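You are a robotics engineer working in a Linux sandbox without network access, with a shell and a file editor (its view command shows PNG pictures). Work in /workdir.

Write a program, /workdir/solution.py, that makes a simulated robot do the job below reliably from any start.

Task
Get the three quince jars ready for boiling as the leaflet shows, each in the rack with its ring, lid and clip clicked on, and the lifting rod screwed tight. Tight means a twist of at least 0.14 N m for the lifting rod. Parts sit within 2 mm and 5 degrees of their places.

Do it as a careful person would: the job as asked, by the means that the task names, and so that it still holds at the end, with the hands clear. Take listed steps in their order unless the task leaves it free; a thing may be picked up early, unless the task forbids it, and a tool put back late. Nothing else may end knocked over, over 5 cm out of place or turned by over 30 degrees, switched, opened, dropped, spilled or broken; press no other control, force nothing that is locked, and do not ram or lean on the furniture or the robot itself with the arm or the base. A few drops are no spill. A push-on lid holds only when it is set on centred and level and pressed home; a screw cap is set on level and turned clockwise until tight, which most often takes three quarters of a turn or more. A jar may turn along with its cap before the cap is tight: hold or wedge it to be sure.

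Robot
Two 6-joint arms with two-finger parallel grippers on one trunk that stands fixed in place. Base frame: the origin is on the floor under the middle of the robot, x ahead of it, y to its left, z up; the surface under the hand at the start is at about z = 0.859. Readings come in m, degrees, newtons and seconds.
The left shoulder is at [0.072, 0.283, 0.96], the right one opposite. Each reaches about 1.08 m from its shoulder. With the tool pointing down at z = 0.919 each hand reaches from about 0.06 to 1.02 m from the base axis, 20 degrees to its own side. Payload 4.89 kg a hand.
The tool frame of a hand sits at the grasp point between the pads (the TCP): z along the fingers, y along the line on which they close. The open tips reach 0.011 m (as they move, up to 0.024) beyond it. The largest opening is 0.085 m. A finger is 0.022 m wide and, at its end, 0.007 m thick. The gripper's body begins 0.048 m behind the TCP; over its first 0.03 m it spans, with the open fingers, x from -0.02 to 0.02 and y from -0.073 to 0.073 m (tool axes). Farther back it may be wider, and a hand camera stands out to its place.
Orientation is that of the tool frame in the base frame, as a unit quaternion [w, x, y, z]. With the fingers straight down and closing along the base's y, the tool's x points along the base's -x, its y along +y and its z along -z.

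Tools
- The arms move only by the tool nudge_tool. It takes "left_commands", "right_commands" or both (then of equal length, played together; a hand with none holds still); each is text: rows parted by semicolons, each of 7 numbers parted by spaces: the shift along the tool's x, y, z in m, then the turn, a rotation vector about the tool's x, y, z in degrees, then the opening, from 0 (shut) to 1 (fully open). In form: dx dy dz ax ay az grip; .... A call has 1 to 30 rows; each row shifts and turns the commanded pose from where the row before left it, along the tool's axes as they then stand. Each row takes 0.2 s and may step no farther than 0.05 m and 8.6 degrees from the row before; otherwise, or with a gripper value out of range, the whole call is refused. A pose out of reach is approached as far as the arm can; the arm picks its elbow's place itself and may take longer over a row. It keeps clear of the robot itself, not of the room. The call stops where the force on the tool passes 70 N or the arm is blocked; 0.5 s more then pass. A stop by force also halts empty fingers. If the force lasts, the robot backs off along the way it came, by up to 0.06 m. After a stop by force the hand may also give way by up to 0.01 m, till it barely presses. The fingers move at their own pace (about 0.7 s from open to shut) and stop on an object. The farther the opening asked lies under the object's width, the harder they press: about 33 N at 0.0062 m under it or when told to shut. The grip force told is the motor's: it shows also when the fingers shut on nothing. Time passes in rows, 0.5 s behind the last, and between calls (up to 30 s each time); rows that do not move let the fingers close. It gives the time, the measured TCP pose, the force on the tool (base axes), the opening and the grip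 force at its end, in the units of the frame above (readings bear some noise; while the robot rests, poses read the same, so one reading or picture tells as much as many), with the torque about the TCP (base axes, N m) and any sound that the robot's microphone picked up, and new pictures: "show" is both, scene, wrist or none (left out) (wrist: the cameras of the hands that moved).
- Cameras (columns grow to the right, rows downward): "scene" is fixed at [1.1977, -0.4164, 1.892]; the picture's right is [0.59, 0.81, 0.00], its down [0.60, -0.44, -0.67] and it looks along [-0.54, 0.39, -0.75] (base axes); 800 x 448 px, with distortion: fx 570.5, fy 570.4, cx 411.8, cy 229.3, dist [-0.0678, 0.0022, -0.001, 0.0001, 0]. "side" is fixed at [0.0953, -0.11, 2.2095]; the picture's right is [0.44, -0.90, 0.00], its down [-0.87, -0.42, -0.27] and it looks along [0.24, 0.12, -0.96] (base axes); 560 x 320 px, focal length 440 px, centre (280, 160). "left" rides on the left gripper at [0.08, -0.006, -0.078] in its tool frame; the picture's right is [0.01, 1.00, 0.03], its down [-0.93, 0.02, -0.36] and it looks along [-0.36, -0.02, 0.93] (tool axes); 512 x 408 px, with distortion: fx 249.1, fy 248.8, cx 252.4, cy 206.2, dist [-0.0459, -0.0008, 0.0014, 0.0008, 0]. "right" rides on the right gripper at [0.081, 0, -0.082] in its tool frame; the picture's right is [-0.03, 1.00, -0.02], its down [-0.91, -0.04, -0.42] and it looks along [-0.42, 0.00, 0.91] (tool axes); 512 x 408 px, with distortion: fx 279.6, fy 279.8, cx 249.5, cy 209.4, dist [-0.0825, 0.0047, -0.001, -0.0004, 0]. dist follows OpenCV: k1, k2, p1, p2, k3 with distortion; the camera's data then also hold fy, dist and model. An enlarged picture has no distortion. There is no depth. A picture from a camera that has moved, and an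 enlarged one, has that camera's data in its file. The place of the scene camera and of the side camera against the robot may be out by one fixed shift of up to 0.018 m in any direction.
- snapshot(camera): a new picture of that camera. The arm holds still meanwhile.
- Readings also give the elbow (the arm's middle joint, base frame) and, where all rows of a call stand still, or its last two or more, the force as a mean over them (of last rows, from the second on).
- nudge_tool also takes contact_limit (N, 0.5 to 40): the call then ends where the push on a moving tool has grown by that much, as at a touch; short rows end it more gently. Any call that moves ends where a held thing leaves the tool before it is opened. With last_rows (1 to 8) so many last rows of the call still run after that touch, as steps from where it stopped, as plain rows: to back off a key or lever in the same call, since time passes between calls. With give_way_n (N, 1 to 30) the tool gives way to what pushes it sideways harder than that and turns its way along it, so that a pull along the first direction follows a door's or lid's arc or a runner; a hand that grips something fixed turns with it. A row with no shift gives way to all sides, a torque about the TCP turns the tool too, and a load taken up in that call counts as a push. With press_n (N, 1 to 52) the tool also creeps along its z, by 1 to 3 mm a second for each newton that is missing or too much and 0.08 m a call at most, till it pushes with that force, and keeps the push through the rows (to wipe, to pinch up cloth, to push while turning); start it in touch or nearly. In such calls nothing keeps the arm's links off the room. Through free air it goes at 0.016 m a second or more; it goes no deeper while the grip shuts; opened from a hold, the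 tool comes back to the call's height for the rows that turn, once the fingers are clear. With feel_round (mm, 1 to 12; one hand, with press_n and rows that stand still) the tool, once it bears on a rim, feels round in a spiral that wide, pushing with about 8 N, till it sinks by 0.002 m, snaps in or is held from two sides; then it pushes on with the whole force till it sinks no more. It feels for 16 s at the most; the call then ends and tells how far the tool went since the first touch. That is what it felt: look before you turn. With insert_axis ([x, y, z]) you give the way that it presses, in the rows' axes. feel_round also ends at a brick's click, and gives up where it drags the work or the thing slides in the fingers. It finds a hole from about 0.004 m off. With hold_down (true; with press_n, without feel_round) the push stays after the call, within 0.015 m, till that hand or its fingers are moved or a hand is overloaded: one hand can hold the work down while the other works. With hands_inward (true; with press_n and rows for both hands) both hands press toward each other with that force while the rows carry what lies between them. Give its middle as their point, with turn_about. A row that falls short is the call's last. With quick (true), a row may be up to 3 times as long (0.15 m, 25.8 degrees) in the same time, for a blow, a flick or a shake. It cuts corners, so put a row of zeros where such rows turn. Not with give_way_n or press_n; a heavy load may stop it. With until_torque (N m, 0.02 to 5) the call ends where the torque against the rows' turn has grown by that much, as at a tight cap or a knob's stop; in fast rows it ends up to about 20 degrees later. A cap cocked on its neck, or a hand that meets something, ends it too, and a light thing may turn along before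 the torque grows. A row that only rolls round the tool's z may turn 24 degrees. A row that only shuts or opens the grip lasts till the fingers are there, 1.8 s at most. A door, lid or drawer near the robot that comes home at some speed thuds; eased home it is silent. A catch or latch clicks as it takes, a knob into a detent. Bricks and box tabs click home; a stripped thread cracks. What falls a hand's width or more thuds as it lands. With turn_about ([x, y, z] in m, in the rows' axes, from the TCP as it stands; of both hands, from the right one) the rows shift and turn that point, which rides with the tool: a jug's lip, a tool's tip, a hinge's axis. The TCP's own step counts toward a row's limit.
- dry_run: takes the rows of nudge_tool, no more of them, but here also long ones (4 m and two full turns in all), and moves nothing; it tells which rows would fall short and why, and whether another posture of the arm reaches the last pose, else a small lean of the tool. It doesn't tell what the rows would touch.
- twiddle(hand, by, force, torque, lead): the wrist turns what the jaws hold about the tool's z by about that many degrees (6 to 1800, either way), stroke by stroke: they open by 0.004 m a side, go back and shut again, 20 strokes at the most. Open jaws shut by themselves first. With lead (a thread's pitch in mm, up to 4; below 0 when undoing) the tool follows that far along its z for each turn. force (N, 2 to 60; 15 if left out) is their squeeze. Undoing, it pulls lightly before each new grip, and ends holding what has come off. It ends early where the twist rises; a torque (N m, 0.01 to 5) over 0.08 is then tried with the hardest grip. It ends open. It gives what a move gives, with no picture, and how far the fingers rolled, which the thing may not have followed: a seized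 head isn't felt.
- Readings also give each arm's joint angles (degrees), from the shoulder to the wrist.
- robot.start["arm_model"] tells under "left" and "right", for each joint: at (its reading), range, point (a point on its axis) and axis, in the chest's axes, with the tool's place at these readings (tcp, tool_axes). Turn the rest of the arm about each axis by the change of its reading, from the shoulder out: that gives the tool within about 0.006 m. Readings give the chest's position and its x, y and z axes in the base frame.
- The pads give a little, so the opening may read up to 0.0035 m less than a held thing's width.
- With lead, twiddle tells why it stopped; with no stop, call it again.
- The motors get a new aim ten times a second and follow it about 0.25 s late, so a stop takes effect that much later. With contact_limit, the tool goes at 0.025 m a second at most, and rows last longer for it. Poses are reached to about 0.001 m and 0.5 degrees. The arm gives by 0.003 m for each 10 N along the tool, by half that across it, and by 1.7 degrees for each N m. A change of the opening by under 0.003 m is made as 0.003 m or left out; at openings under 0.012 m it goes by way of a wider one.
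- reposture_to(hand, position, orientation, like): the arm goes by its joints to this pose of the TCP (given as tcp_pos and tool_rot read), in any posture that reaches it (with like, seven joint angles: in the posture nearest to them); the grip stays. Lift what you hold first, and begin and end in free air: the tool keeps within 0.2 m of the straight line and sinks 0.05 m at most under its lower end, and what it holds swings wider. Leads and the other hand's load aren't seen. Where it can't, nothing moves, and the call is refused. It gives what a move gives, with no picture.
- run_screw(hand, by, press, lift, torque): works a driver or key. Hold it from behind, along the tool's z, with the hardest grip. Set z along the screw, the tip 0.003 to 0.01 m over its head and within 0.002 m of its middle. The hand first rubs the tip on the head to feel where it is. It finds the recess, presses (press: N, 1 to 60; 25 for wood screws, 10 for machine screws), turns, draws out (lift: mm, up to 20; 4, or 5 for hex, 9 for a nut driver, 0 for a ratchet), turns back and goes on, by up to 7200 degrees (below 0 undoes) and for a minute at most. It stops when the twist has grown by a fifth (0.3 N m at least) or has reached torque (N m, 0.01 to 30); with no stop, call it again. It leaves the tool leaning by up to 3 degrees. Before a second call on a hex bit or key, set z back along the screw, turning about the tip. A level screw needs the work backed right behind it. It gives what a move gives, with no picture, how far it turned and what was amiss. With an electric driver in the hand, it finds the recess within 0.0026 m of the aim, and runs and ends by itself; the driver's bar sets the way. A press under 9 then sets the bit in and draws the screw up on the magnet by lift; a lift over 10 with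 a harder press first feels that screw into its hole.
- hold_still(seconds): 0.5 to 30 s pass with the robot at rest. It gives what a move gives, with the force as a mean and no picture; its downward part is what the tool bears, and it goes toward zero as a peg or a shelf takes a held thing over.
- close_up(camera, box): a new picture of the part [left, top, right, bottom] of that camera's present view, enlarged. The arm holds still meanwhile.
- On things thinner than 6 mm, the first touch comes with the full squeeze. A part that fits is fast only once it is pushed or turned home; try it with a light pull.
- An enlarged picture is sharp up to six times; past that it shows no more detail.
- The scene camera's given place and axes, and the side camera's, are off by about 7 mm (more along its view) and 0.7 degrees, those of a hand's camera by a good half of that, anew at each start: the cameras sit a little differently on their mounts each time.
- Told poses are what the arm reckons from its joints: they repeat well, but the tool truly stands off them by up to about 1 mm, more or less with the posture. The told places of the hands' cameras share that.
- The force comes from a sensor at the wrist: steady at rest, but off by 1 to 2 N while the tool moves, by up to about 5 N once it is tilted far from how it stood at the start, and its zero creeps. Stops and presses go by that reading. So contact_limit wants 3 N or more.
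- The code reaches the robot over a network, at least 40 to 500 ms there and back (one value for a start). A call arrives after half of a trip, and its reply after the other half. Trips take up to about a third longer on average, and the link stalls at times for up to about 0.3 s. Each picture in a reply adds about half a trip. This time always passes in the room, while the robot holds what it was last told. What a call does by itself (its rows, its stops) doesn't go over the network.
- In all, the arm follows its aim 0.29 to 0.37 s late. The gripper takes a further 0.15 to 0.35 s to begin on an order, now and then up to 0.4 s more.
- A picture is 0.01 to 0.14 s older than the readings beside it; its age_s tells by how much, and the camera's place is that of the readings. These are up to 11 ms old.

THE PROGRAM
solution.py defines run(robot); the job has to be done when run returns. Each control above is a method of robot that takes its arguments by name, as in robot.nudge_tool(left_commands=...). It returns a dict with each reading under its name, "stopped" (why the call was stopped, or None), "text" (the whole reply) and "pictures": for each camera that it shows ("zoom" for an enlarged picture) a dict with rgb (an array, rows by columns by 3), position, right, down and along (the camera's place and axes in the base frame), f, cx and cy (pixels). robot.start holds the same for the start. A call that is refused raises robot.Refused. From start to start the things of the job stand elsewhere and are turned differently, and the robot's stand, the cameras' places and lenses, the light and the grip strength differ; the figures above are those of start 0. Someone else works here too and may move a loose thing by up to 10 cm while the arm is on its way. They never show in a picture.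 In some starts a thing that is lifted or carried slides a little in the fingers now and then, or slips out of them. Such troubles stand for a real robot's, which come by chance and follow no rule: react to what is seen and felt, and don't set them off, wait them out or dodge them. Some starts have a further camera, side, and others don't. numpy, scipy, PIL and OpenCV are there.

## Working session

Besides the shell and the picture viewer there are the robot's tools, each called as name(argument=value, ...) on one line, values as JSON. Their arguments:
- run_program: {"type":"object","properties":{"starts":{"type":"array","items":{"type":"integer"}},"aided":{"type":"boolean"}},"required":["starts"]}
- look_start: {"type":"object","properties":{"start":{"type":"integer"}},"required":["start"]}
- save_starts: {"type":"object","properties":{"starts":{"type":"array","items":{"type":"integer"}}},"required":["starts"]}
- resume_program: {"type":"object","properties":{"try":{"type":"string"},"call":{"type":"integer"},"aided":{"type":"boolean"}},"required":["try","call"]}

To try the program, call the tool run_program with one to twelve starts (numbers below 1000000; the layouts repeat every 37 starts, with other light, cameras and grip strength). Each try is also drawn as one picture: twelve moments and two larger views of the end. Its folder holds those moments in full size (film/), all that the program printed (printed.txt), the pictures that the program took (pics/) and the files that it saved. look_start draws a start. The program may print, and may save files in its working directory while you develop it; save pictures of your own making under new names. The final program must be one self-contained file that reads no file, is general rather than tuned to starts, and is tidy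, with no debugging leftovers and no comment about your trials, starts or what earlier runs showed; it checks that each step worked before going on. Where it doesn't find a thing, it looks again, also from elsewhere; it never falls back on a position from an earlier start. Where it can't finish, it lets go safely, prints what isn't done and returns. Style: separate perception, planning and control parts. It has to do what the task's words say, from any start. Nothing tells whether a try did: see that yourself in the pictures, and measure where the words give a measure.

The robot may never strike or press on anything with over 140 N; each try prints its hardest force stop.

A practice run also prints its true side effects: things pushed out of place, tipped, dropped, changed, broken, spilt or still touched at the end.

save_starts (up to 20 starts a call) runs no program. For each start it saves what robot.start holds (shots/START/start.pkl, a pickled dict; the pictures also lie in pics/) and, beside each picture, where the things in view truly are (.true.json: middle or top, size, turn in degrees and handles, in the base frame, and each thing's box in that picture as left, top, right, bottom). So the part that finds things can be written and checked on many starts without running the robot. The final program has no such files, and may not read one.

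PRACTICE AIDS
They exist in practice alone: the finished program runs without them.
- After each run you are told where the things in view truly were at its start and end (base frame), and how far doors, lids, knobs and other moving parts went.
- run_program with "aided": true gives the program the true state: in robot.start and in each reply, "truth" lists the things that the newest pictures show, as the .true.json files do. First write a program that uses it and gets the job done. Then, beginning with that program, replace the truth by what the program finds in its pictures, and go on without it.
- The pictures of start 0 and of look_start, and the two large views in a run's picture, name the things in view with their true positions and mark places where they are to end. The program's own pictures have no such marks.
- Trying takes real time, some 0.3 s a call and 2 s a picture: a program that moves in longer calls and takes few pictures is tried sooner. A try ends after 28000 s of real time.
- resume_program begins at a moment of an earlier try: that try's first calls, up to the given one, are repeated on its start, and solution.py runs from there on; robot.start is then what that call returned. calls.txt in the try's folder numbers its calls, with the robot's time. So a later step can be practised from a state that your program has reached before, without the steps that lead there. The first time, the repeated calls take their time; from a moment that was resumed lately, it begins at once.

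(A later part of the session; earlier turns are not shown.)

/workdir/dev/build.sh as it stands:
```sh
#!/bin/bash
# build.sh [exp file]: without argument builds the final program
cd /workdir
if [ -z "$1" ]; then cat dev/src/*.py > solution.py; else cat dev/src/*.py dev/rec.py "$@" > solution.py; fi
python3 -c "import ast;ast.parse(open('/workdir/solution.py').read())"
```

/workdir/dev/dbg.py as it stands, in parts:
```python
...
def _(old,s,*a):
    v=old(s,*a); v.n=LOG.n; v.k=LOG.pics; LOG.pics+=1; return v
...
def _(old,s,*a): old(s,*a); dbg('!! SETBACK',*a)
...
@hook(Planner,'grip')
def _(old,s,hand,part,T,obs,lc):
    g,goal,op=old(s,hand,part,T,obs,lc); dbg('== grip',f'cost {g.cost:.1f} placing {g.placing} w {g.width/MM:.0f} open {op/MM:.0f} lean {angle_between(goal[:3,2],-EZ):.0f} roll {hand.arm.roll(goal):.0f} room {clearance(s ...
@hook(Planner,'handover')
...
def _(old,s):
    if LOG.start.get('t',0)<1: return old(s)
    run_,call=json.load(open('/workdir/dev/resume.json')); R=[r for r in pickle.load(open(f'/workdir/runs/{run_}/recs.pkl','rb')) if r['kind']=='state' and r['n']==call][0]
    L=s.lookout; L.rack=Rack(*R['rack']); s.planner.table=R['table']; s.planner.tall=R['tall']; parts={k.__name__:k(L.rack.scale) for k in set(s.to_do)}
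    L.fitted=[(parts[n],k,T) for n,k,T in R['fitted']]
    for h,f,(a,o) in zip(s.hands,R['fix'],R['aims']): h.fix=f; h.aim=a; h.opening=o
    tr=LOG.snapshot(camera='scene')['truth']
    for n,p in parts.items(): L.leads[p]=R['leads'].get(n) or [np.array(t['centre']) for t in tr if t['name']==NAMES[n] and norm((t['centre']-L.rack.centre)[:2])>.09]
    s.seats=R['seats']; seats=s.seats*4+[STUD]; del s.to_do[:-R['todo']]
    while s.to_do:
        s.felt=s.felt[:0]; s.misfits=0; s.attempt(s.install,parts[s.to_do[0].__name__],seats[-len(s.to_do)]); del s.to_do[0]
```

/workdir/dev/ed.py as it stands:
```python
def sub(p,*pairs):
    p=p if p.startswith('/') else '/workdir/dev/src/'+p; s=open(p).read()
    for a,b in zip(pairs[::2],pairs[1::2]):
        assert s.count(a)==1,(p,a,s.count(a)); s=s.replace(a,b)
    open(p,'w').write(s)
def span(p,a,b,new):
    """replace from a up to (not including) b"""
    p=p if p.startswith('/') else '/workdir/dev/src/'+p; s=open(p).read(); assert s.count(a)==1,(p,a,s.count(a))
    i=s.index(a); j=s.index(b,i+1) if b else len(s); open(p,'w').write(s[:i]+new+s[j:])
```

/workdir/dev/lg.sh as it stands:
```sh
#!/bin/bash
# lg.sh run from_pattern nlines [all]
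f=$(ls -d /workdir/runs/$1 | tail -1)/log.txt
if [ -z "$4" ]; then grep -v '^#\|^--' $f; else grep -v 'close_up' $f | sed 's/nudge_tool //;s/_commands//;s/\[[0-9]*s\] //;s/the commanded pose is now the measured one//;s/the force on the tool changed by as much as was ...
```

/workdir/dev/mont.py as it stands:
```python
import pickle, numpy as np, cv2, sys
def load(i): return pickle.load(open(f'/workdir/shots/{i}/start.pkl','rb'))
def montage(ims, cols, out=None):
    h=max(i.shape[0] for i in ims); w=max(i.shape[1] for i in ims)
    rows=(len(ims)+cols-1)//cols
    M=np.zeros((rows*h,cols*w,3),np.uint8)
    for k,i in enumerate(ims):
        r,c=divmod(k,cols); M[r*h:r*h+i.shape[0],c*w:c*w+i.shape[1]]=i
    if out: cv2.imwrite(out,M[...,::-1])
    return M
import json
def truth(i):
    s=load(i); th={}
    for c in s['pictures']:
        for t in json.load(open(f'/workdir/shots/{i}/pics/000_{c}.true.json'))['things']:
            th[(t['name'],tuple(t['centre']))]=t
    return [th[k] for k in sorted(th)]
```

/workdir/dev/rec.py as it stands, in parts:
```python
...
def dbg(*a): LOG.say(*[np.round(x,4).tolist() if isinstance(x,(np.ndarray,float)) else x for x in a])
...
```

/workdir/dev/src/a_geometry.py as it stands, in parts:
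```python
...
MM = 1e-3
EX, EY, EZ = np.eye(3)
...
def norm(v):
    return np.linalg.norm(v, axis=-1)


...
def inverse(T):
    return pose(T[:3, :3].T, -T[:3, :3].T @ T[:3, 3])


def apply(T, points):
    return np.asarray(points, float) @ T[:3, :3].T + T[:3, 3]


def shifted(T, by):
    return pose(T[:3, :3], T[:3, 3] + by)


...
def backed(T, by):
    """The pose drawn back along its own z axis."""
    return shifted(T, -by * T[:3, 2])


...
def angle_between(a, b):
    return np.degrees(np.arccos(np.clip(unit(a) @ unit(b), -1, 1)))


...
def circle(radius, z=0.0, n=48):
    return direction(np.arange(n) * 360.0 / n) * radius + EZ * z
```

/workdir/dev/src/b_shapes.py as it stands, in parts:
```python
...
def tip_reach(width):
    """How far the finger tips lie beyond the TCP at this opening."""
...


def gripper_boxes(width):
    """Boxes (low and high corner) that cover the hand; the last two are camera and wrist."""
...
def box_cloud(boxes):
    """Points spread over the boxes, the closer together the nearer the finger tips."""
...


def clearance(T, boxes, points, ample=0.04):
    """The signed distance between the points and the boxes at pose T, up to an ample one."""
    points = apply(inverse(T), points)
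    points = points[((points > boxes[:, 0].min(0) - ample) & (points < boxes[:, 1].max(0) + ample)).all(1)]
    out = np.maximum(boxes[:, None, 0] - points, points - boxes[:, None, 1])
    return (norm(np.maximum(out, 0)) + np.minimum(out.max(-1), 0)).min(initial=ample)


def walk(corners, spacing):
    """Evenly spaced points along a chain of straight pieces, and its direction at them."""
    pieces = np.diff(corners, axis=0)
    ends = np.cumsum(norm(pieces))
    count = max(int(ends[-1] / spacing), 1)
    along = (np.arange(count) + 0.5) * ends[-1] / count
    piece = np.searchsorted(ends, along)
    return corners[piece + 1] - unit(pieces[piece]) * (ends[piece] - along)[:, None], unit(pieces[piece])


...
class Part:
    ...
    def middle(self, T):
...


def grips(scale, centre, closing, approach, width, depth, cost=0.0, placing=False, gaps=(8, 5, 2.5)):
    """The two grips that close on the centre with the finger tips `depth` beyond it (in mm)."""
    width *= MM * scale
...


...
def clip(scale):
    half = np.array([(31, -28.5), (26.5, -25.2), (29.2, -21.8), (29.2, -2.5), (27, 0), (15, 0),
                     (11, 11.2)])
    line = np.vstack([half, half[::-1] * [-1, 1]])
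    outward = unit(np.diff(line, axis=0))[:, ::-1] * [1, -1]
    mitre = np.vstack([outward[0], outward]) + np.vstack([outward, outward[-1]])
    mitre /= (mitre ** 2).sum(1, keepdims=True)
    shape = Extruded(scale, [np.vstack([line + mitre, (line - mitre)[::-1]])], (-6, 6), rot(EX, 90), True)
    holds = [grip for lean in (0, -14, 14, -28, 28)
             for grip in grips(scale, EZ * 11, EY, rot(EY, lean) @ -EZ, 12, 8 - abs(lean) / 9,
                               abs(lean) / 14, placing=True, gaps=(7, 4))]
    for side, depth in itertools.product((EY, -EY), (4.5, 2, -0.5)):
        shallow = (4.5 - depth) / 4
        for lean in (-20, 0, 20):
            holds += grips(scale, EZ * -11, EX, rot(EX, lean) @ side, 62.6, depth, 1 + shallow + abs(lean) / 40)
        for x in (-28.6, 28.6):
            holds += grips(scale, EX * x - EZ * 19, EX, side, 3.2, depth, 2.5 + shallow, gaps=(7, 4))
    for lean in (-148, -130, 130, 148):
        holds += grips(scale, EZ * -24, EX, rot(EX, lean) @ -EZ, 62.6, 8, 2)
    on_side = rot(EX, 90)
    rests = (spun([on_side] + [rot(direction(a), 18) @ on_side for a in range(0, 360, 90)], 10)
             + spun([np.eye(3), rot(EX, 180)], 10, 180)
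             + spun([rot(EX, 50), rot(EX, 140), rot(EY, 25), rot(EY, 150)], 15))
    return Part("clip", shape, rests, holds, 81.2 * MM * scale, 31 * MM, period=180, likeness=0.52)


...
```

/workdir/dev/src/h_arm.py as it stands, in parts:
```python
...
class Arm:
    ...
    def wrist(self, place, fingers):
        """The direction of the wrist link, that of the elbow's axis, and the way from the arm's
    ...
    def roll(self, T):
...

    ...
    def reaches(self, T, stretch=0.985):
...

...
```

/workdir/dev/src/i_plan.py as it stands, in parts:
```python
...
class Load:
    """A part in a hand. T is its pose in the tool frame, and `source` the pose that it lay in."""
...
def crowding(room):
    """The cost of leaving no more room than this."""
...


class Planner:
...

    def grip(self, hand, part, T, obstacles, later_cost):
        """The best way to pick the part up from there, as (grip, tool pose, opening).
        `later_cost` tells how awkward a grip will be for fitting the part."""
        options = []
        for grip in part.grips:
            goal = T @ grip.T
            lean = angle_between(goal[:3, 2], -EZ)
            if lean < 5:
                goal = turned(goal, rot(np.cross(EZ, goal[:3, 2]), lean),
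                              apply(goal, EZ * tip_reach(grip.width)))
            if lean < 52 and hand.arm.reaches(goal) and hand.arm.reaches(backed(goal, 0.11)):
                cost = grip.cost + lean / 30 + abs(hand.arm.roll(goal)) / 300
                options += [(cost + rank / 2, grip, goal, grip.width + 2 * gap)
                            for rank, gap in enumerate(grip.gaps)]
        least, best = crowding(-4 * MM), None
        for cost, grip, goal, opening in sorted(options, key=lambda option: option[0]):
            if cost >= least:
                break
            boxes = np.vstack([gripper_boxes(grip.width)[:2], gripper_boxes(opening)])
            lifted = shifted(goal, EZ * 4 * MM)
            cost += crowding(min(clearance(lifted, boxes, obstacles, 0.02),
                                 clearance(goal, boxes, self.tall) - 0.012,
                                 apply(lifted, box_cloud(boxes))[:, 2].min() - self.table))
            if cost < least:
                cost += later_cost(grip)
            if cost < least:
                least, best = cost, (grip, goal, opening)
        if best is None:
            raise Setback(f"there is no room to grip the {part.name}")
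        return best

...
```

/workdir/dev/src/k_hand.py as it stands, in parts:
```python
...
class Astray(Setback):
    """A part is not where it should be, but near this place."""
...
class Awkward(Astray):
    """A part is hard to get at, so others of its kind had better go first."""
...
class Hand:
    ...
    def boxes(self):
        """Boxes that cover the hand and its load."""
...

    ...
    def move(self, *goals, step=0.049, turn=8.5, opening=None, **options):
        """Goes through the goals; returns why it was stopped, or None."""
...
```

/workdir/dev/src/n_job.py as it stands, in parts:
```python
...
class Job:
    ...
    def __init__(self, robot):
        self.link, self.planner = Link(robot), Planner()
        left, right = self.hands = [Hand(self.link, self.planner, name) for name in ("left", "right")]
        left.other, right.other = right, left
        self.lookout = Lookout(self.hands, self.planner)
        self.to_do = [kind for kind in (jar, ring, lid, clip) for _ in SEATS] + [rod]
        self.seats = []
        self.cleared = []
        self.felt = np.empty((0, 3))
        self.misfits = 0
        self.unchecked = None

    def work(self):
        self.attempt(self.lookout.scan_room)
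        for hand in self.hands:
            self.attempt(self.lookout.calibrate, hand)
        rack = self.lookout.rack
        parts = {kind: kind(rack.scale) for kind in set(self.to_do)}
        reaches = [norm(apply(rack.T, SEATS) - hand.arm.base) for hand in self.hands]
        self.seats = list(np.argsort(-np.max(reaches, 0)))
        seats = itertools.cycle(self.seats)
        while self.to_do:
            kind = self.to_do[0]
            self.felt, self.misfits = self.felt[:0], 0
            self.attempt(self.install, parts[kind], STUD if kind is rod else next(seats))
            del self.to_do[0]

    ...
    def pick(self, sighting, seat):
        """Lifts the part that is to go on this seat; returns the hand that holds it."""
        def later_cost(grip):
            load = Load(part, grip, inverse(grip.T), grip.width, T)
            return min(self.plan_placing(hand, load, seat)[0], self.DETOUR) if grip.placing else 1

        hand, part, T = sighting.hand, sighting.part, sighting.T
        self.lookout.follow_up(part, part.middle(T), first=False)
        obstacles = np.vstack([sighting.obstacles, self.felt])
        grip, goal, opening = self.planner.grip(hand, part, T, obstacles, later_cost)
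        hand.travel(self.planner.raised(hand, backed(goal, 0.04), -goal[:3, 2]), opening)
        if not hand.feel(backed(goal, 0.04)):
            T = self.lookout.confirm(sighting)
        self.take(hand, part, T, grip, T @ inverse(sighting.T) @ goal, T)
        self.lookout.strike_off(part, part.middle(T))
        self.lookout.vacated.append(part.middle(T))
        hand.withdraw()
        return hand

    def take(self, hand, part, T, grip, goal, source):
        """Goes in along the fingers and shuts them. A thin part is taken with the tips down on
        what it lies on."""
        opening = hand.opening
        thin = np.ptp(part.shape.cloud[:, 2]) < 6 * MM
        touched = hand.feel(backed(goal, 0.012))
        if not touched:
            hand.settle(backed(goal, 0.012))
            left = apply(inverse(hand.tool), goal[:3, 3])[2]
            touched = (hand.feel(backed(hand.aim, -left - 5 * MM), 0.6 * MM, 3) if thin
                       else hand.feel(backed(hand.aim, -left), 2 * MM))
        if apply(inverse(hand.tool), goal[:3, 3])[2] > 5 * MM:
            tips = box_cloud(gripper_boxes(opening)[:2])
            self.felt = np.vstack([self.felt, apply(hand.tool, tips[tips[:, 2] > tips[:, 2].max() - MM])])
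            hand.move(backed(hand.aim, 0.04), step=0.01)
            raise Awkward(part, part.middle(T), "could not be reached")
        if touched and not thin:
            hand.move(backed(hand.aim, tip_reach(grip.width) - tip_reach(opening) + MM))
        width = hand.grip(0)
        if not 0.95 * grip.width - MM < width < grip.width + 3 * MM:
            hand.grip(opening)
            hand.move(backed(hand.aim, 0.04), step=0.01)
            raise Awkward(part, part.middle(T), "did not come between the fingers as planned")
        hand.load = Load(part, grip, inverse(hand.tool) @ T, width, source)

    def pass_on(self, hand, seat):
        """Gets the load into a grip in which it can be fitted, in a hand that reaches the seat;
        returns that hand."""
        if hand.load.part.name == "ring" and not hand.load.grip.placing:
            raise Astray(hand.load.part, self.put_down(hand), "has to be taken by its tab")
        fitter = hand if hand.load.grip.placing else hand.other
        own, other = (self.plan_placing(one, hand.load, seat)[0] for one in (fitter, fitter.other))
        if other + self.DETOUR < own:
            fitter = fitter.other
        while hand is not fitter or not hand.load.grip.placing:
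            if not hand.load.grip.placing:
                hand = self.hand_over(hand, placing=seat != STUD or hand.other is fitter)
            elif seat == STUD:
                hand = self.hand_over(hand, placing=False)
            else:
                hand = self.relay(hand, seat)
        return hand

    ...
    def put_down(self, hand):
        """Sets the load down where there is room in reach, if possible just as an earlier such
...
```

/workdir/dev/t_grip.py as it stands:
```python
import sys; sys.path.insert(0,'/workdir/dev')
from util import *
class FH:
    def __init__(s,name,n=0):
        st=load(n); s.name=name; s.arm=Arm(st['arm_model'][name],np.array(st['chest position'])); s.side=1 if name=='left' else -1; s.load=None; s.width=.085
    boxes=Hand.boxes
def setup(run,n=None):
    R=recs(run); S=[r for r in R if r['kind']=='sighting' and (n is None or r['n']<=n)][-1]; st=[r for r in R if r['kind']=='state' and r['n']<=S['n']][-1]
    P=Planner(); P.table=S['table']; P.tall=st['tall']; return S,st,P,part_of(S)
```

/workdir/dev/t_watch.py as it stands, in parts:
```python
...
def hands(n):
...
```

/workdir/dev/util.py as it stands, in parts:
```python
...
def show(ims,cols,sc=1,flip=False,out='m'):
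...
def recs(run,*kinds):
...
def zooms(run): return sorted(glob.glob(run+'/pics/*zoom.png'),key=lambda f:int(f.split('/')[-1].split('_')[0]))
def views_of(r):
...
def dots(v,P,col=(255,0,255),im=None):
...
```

View /workdir/view/m.png

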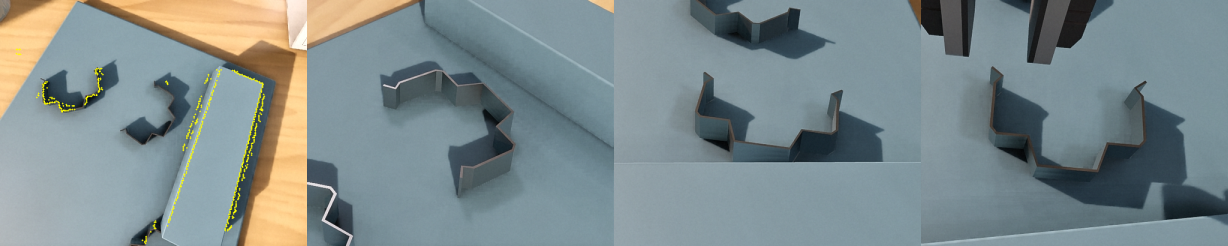

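```bash
cd /workdir && W=150 dev/lg.sh 027_start19 '== clip 0' 40 | grep 'grip\|SETB\|seen.*score 0.[5-9]'; python3 - <<'E'
import sys; sys.path.insert(0,'/workdir/dev')
from util import *
R=[r for r in recs('027_start19','sighting') if r['part']=='clip']; r=R[1]; V=views_of(r); print(r['n'],len(V),r['table'],r['true']['centre'])
Z=zooms(r['run']); k=V[-1].k
show([dots(v,r['obstacles'][r['obstacles'][:,2]>r['table']+.014],(255,255,0)) if i==1 else v.rgb for i,v in enumerate(V) if i in(1,3,4)]+[cv2.imread(Z[k+1])[...,::-1]],4,.6,True)
E
```

```text
== seen clip score 0.70 [0.64,0.62,0.56,0.73,0.74] col 1.00 tilt 90 yaw 165 ERR [0.4,-0.4,0.2] true tilt 90 yaw 165
== grip cost 2.5 placing False w 3 open 17 lean 0 roll 89 room 2.5
!! SETBACK the clip could not be reached
== seen clip score 0.69 [0.62,0.61,0.55,0.76,0.68] col 1.00 tilt 90 yaw 165 ERR [0.3,-0.4,0.3] true tilt 90 yaw 165
== grip cost 3.8 placing False w 3 open 17 lean 0 roll 89 room -1.3
== seen rod score 0.71 [0.67,0.64,0.55,0.75,0.69] col 1.00 tilt 92 yaw 55 ERR [0.5,0.2,0.3] true tilt 92 yaw -111
== grip cost 1.7 placing False w 10 open 26 lean 0 roll 59 room 6.2
627 5 0.8627622080990224 [0.45, 0.199, 0.88]
```

View /workdir/view/m.png

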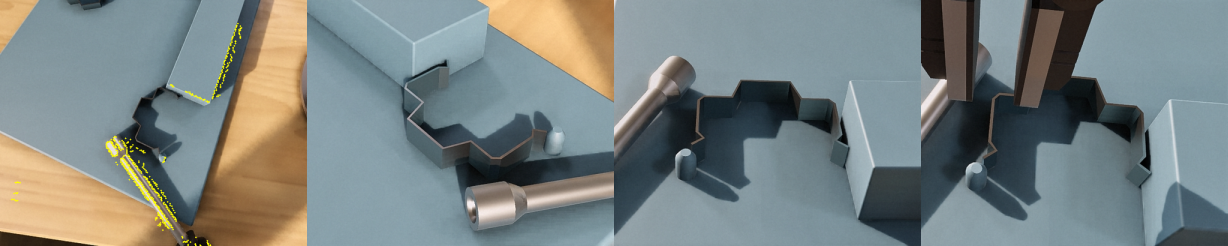

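```bash
cd /workdir && python3 - <<'E'
import sys; sys.path.insert(0,'dev')
from ed import *
span('b_shapes.py','def clearance(','def walk(','''def distances(boxes, points):
    """The signed distance of each point from the nearest of the boxes."""
    out = np.maximum(boxes[:, None, 0] - points, points - boxes[:, None, 1])
    return (norm(np.maximum(out, 0)) + np.minimum(out.max(-1), 0)).min(0)


def clearance(T, boxes, points, ample=0.04):
    """The signed distance between the points and the boxes at pose T, up to an ample one."""
    points = apply(inverse(T), points)
    near = (points > boxes[:, 0].min(0) - ample) & (points < boxes[:, 1].max(0) + ample)
    return distances(boxes, points[near.all(1)]).min(initial=ample)


''')
sub('b_shapes.py','''        for x in (-28.6, 28.6):
            holds += grips(scale, EX * x - EZ * 19, EX, side, 3.2, depth, 2.5 + shallow, gaps=(7, 4))''','''        for x, z in itertools.product((-28.6, 28.6), (-19, -15, -24)):
            holds += grips(scale, EX * x + EZ * z, EX, side, 3.2, depth, 2.5 + shallow + abs(z + 19) / 5,
                           gaps=(7, 4.6))''')
sub('i_plan.py','def grip(self, hand, part, T, obstacles, later_cost):','def grip(self, hand, part, T, obstacles, felt, later_cost):',
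'''        `later_cost` tells how awkward a grip will be for fitting the part."""''','''        Each entry of `felt` lists points, at one of which a finger has met something.
        `later_cost` tells how awkward a grip will be for fitting the part."""''',
'least, best = crowding(-4 * MM), None','least, best = crowding(-4 * MM) + 10 * len(felt), None',
'''            if cost < least:
                cost += later_cost(grip)''','''            cost += 10 * sum((distances(boxes, apply(inverse(goal), tips)) < MM).mean() for tips in felt)
            if cost < least:
                cost += later_cost(grip)''')
sub('n_job.py','self.felt = np.empty((0, 3))','self.felt = []','self.felt, self.misfits = self.felt[:0], 0','self.felt, self.misfits = [], 0',
'''        obstacles = np.vstack([sighting.obstacles, self.felt])
        grip, goal, opening = self.planner.grip(hand, part, T, obstacles, later_cost)''','''        grip, goal, opening = self.planner.grip(hand, part, T, sighting.obstacles, self.felt, later_cost)''',
'raise Astray(hand.load.part, self.put_down(hand), "has to be','raise Awkward(hand.load.part, self.put_down(hand), "has to be')
span('n_job.py','        if apply(inverse(hand.tool), goal[:3, 3])[2] > 5 * MM:','    def pass_on','''        tips = box_cloud(gripper_boxes(opening)[:2])
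        tips = apply(hand.tool, tips[tips[:, 2] > tips[:, 2].max() - MM])
        reached = apply(inverse(hand.tool), goal[:3, 3])[2] < 5 * MM
        if reached:
            if touched and not thin:
                hand.move(backed(hand.aim, tip_reach(grip.width) - tip_reach(opening) + MM))
            width = hand.grip(0)
            if 0.95 * grip.width - MM < width < grip.width + 3 * MM:
                hand.load = Load(part, grip, inverse(hand.tool) @ T, width, source)
                return
            hand.grip(opening)
        if not reached or touched and not thin:
            self.felt.append(tips)
        hand.move(backed(hand.aim, 0.04), step=0.01)
        raise Awkward(part, part.middle(T), "was missed" if reached else "could not be reached")

''')
sub('/workdir/dev/dbg.py','def _(old,s,hand,part,T,obs,lc):','def _(old,s,hand,part,T,obs,*a):','old(s,hand,part,T,obs,lc)','old(s,hand,part,T,obs,*a)','s.felt=s.felt[:0];','s.felt=[];')
E
grep -n '^== ring' runs/027_start32/log.txt | head -3; grep -n '^== clip' runs/027_start19/log.txt | head -3; W=150 dev/lg.sh 027_start44 '== rod' 12;  W=170 dev/lg.sh 027_start11 '== ring' 9; grep -n '^== clip' runs/026_start32/log.txt | head -3
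```

```text
357:== ring 0 call 300 cpu 56
388:== ring 0 call 322 cpu 65
412:== ring 0 call 340 cpu 68
723:== clip 2 call 557 cpu 141
798:== clip 1 call 615 cpu 161
829:== clip 1 call 640 cpu 165
== rod 3 call 746 cpu 202
== inspect left rod [0.5398,0.2728,0.8817]
== seen rod score 0.74 [0.71,0.6,0.59,0.8,0.73] col 1.00 tilt 92 yaw 73 ERR [-0.1,0.5,-0.1] true tilt 92 yaw -32
== grip cost 2.5 placing False w 10 open 26 lean 15 roll 64 room 3.8
== confirm [0.2,0.7,0.0]
!! SETBACK the rod could not be reached
== rod 3 call 763 cpu 217
== inspect left rod [0.5391,0.2732,0.8819]
== seen rod score 0.74 [0.69,0.64,0.58,0.79,0.72] col 1.00 tilt 92 yaw 70 ERR [-0.0,0.7,0.0] true tilt 92 yaw -32
== grip cost 2.2 placing False w 10 open 20 lean 0 roll 71 room 4.7
== confirm [0.5,0.8,0.0]
== handover [0.5905,0.2755,1.0947] [0.0,-0.7205,-0.6934] True
== ring 0 call 310 cpu 60
== inspect right ring [0.7593,-0.1705,0.8724]
== seen ring score 0.76 [0.65,0.75,0.7,0.74,0.66] col 1.00 tilt 1 yaw -77 ERR [0.1,-0.5,-0.2] true tilt 0 yaw 13
== grip cost 0.0 placing True w 11 open 15 lean 0 roll 3 room 3.1
== confirm [0.0,0.1,0.0]
== held score 0.84 [0.78,0.8] d [0.5,-0.1,-0.4] [0.1,0.4,-1.5] tilt 0 yaw -94 ERR [-1.0,-0.3,0.5] true tilt 1 yaw -4
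== held score 0.80 [0.74,0.77] d [-0.5,0.3,0.2] [-0.2,-0.1,0.5] tilt 0 yaw -96 ERR [-0.2,-0.5,0.7] true tilt 1 yaw -6
== lowered,high by 0.9
== SEATED ring True free 0.71 [-0.3,-0.5,0.3] 1/1deg col 1.00 | place tilt 0 yaw -95 ERR [-0.1,0.4,0.1] true tilt 0 yaw -5
837:== clip 0 call 668 cpu 180
910:== clip 2 call 724 cpu 206
961:== clip 2 call 764 cpu 218
```

```bash
cd /workdir && W=210 dev/lg.sh 027_start11 '== ring 0' 44 all | tail -22 | grep -v 'rack'; python3 - <<'E'
import sys; sys.path.insert(0,'dev')
from ed import *
sub('/workdir/dev/dbg.py',"run_,call=json.load(open('/workdir/dev/resume.json')); R=","run_,call=min(json.load(open('/workdir/dev/resume.json')),key=lambda e:abs(e[2]-LOG.start['t']))[:2]; R=")
E
cat > dev/res.py <<'E'
import sys,re,json
# res.py run:call ...  -> dev/resume.json
out=[]
for a in sys.argv[1:]:
    run,call=a.split(':'); t=[float(m[2]) for l in open(f'/workdir/runs/{run}/log.txt') if (m:=re.match(r'#(\d+) \S+ t=([\d.]+)',l)) and int(m[1])<=int(call)][-1]; out.append([run,int(call),t])
json.dump(out,open('/workdir/dev/resume.json','w')); print(out)
E
python3 dev/res.py 027_start32:322 027_start19:615 026_start32:724
```

```text
== held score 0.84 [0.78,0.8] d [0.5,-0.1,-0.4] [0.1,0.4,-1.5] tilt 0 yaw -94 ERR [-1.0,-0.3,0.5] true tilt 1 yaw -4
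#335 t=564.5 {'right': 1} p=[0.8252,-0.0039,1.0007] F=[-0.5,0.2,-0.9] M=[-0.02,-0.06,-0.02] w=0.0112 ff=37.1
#336 t=567.0 {'right': 3,'contact_limit': 4} p=[0.8254,-0.0043,0.9604] F=[0.0,0.0,0.3] M=[-0.01,0.01,0.01] w=0.0112 ff=36.4
#339 t=569.0 {'left': 3} p=[0.7399,0.1633,1.1012] F=[0.0,1.7,-1.3] M=[-0.28,-0.03,0.0] w=0.0853 ff=0.1
== held score 0.80 [0.74,0.77] d [-0.5,0.3,0.2] [-0.2,-0.1,0.5] tilt 0 yaw -96 ERR [-0.2,-0.5,0.7] true tilt 1 yaw -6
#342 t=574.9 {'right': 1} p=[0.8255,-0.0036,0.9581] F=[-0.1,-0.1,0.9] M=[0.01,0.01,-0.01] w=0.0112 ff=36.9
#343 t=577.6 {'right': 9,'contact_limit': 4} p=[0.8254,-0.0037,0.9466] F=[0.5,-0.1,2.4] M=[0.01,0.05,0.01] w=0.0112 ff=36.6
== lowered,high by 0.9
#344 t=579.1 {'right': 1} p=[0.8254,-0.0041,0.9454] F=[0.3,-0.3,0.5] M=[0.03,0.05,0.0] w=0.0202 ff=0.1
#345 t=580.9 {'right': 5} p=[0.8257,-0.0048,1.001] F=[-0.1,-0.3,-0.2] M=[0.05,-0.01,-0.02] w=0.0202 ff=0.1
#346 t=582.8 {'right': 1} p=[0.8255,-0.0047,1.0011] F=[0.2,-0.3,0.0] M=[0.04,0.03,-0.02] w=0.0853 ff=0.1
== SEATED ring True free 0.71 [-0.3,-0.5,0.3] 1/1deg col 1.00 | place tilt 0 yaw -95 ERR [-0.1,0.4,0.1] true tilt 0 yaw -5
== ring 2 call 350 cpu 78
== inspect right ring [0.7503,-0.3588,0.8724]
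#351 t=588.4 {'left': 14} p=[0.4202,0.4197,1.2189] F=[-0.2,0.2,0.3] M=[-0.03,-0.05,0.02] w=0.0853 ff=0.1
#352 t=591.6 {'right': 12} p=[0.7638,-0.4086,1.0373] F=[0.5,0.1,0.7] M=[-0.02,0.1,0.0] w=0.0853 ff=0.1
[['027_start32', 322, 492.9], ['027_start19', 615, 1063.3], ['026_start32', 724, 1196.0]]
```

```bash
cd /workdir && dev/build.sh dev/dbg.py
```

```text
(no output)
```

resume_program(try="027_start32", call=322, aided=true)

```text
start 32: the program ran to its end; ended at 1563 s after 539 calls; force stops 0; side effects: none; picture: runs/028_start32/film.png
truly, at the start (base frame, m): bottling rack middle [0.683, -0.018, 0.867], turned -82.0 degrees; bottling jar middle [0.55, 0.347, 0.899], turned -80.0 degrees; rubber ring middle [0.762, -0.182, 0.875], turned 7.0 degrees; glass lid middle [0.568, -0.222, 0.872], turned -110.0 degrees; bottling jar middle [0.563, 0.193, 0.899], turned -41.0 degrees; rubber ring middle [0.764, -0.272, 0.875], turned 180.0 degrees; glass lid middle [0.688, -0.284, 0.872], turned -124.0 degrees; bottling jar middle [0.755, 0.402, 0.899], turned -70.0 degrees; rubber ring middle [0.764, -0.358, 0.875], turned 4.0 degrees; glass lid middle [0.686, -0.357, 0.872], turned 70.0 degrees; spring clip middle [0.808, 0.233, 0.87], turned 134.0 degrees; spring clip middle [0.714, 0.272, 0.87], turned -41.0 degrees; spring clip middle [0.836, 0.147, 0.859], turned 25.0 degrees; lifting rod middle [0.761, 0.15, 0.933], turned 9.0 degrees; bottling rack left board middle [0.673, 0.262, 0.873], turned -79.0 degrees; bottling rack right board middle [0.699, -0.272, 0.863], turned -89.0 degrees
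truly, at the end (base frame, m): bottling rack middle [0.683, -0.018, 0.867], turned -82.0 degrees; bottling jar middle [0.651, 0.024, 0.895], turned -117.0 degrees; rubber ring middle [0.669, -0.067, 0.923], turned 8.0 degrees; glass lid middle [0.735, -0.009, 0.931], turned -98.0 degrees; bottling jar middle [0.663, -0.067, 0.895], turned -39.0 degrees; rubber ring middle [0.657, 0.024, 0.923], turned 9.0 degrees; glass lid middle [0.662, -0.067, 0.931], turned -106.0 degrees; bottling jar middle [0.736, -0.009, 0.895], turned -107.0 degrees; rubber ring middle [0.741, -0.009, 0.923], turned 8.0 degrees; glass lid middle [0.651, 0.023, 0.931], turned 103.0 degrees; spring clip middle [0.736, -0.009, 0.931], turned 98.0 degrees; spring clip middle [0.663, -0.067, 0.931], turned 98.0 degrees; spring clip middle [0.836, 0.147, 0.859], turned 25.0 degrees; lifting rod middle [0.761, 0.15, 0.933], turned 9.0 degrees
Trying again: the ring has to be taken by its tab.
Trying again: the ring has to be taken by its tab.
Trying again: there is no room to grip the clip.
Trying again: there is no room to grip the clip.
Trying again: there is no room to grip the clip.
Trying again: there is no room to grip the clip.
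Trying again: there is no room to grip the clip.
Trying again: there is no room to grip the clip.
Trying again: there is no room to grip the clip.
Trying again: there is no room to grip the clip.
Trying again: there is no room to grip the clip.
Trying again: there is no room to grip the clip.
Trying again: there is no room to grip the clip.
Trying again: there is no room to grip the clip.
Giving up: too many tries have failed.
Not fitted: clip, rod
```

```bash
cd /workdir; grep '^== clip' runs/028_start32/log.txt | head -4; python3 - <<'E'
import sys; sys.path.insert(0,'/workdir/dev')
from t_watch import *
S,st,P,part=setup('028_start32'); V=views_of(S); h=hands(32)[0]; T=S['T']; obs=S['obstacles']; res=[]
for g in part.grips:
    goal=T@g.T; lean=angle_between(goal[:3,2],-EZ)
    if lean>52: continue
    b=np.vstack([gripper_boxes(g.width)[:2],gripper_boxes(g.width+2*g.gaps[-1])])
    res.append((round(min(clearance(shifted(goal,EZ*.004),b,obs),clearance(goal,b,P.tall)-.012)/MM,1),round(clearance(shifted(goal,EZ*.004),b,obs)/MM,1),round(clearance(goal,b,P.tall)/MM,1),round(g.width/MM),round(lean),round(h.arm.roll(goal)),bool(h.arm.reaches(goal)),round(norm(h.arm.wrist(backed(goal,.11)[:3,3],goal[:3,2])[2])/h.arm.length,3)))
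for r in sorted(res)[::-1][:12]: print(*r)
im=np.full((408,512,3),255,np.uint8); m=part.middle(T)
for pts,c in ((obs,(0,0,255)),(P.tall,(0,0,0)),(apply(T,part.shape.cloud),(255,0,0))):
    for p in pts-m: cv2.circle(im,(int(256+p[1]*1500),int(204+p[0]*1500)),1,c,-1)
show([dots(v,obs[obs[:,2]>S['table']+.014],(255,255,0)) if i==1 else v.rgb for i,v in enumerate(V) if i in(1,3,4)]+[im],4,.6,True)
E
```

```text
== clip 0 call 296 cpu 99
== clip 2 call 358 cpu 118
== clip 1 call 415 cpu 137
== clip 1 call 427 cpu 141
-0.6 3.6 11.4 60 40 120 True 0.709
-4.2 5.5 7.8 60 20 -48 True 1.041
-4.2 3.3 7.8 60 20 -48 True 1.039
-4.2 1.2 7.8 60 20 -48 True 1.038
-11.5 3.6 0.5 60 40 -60 True 0.709
-14.6 -4.1 -2.6 60 20 132 True 1.041
-14.6 -4.7 -2.6 60 20 132 True 1.039
-14.6 -5.9 -2.6 60 20 132 True 1.038
-19.5 12.1 -7.5 3 0 124 True 0.949
-19.5 12.1 -7.5 3 0 -56 True 0.949
-19.5 11.9 -7.5 3 0 124 True 0.948
-19.5 11.9 -7.5 3 0 124 True 0.947
```

View /workdir/view/m.png

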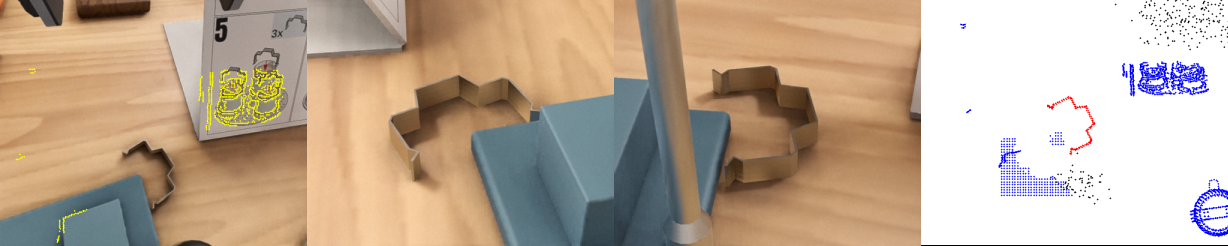

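```bash
cd /workdir && ls && wc -l dev/src/*.py
```

```text
dev
pics
runs
shots
solution.py
start0
view
  110 dev/src/a_geometry.py
  268 dev/src/b_shapes.py
  132 dev/src/c_view.py
  154 dev/src/d_rack.py
  267 dev/src/e_fit.py
   60 dev/src/h_arm.py
  193 dev/src/i_plan.py
  220 dev/src/k_hand.py
  270 dev/src/m_lookout.py
  335 dev/src/n_job.py
 2009 total
```

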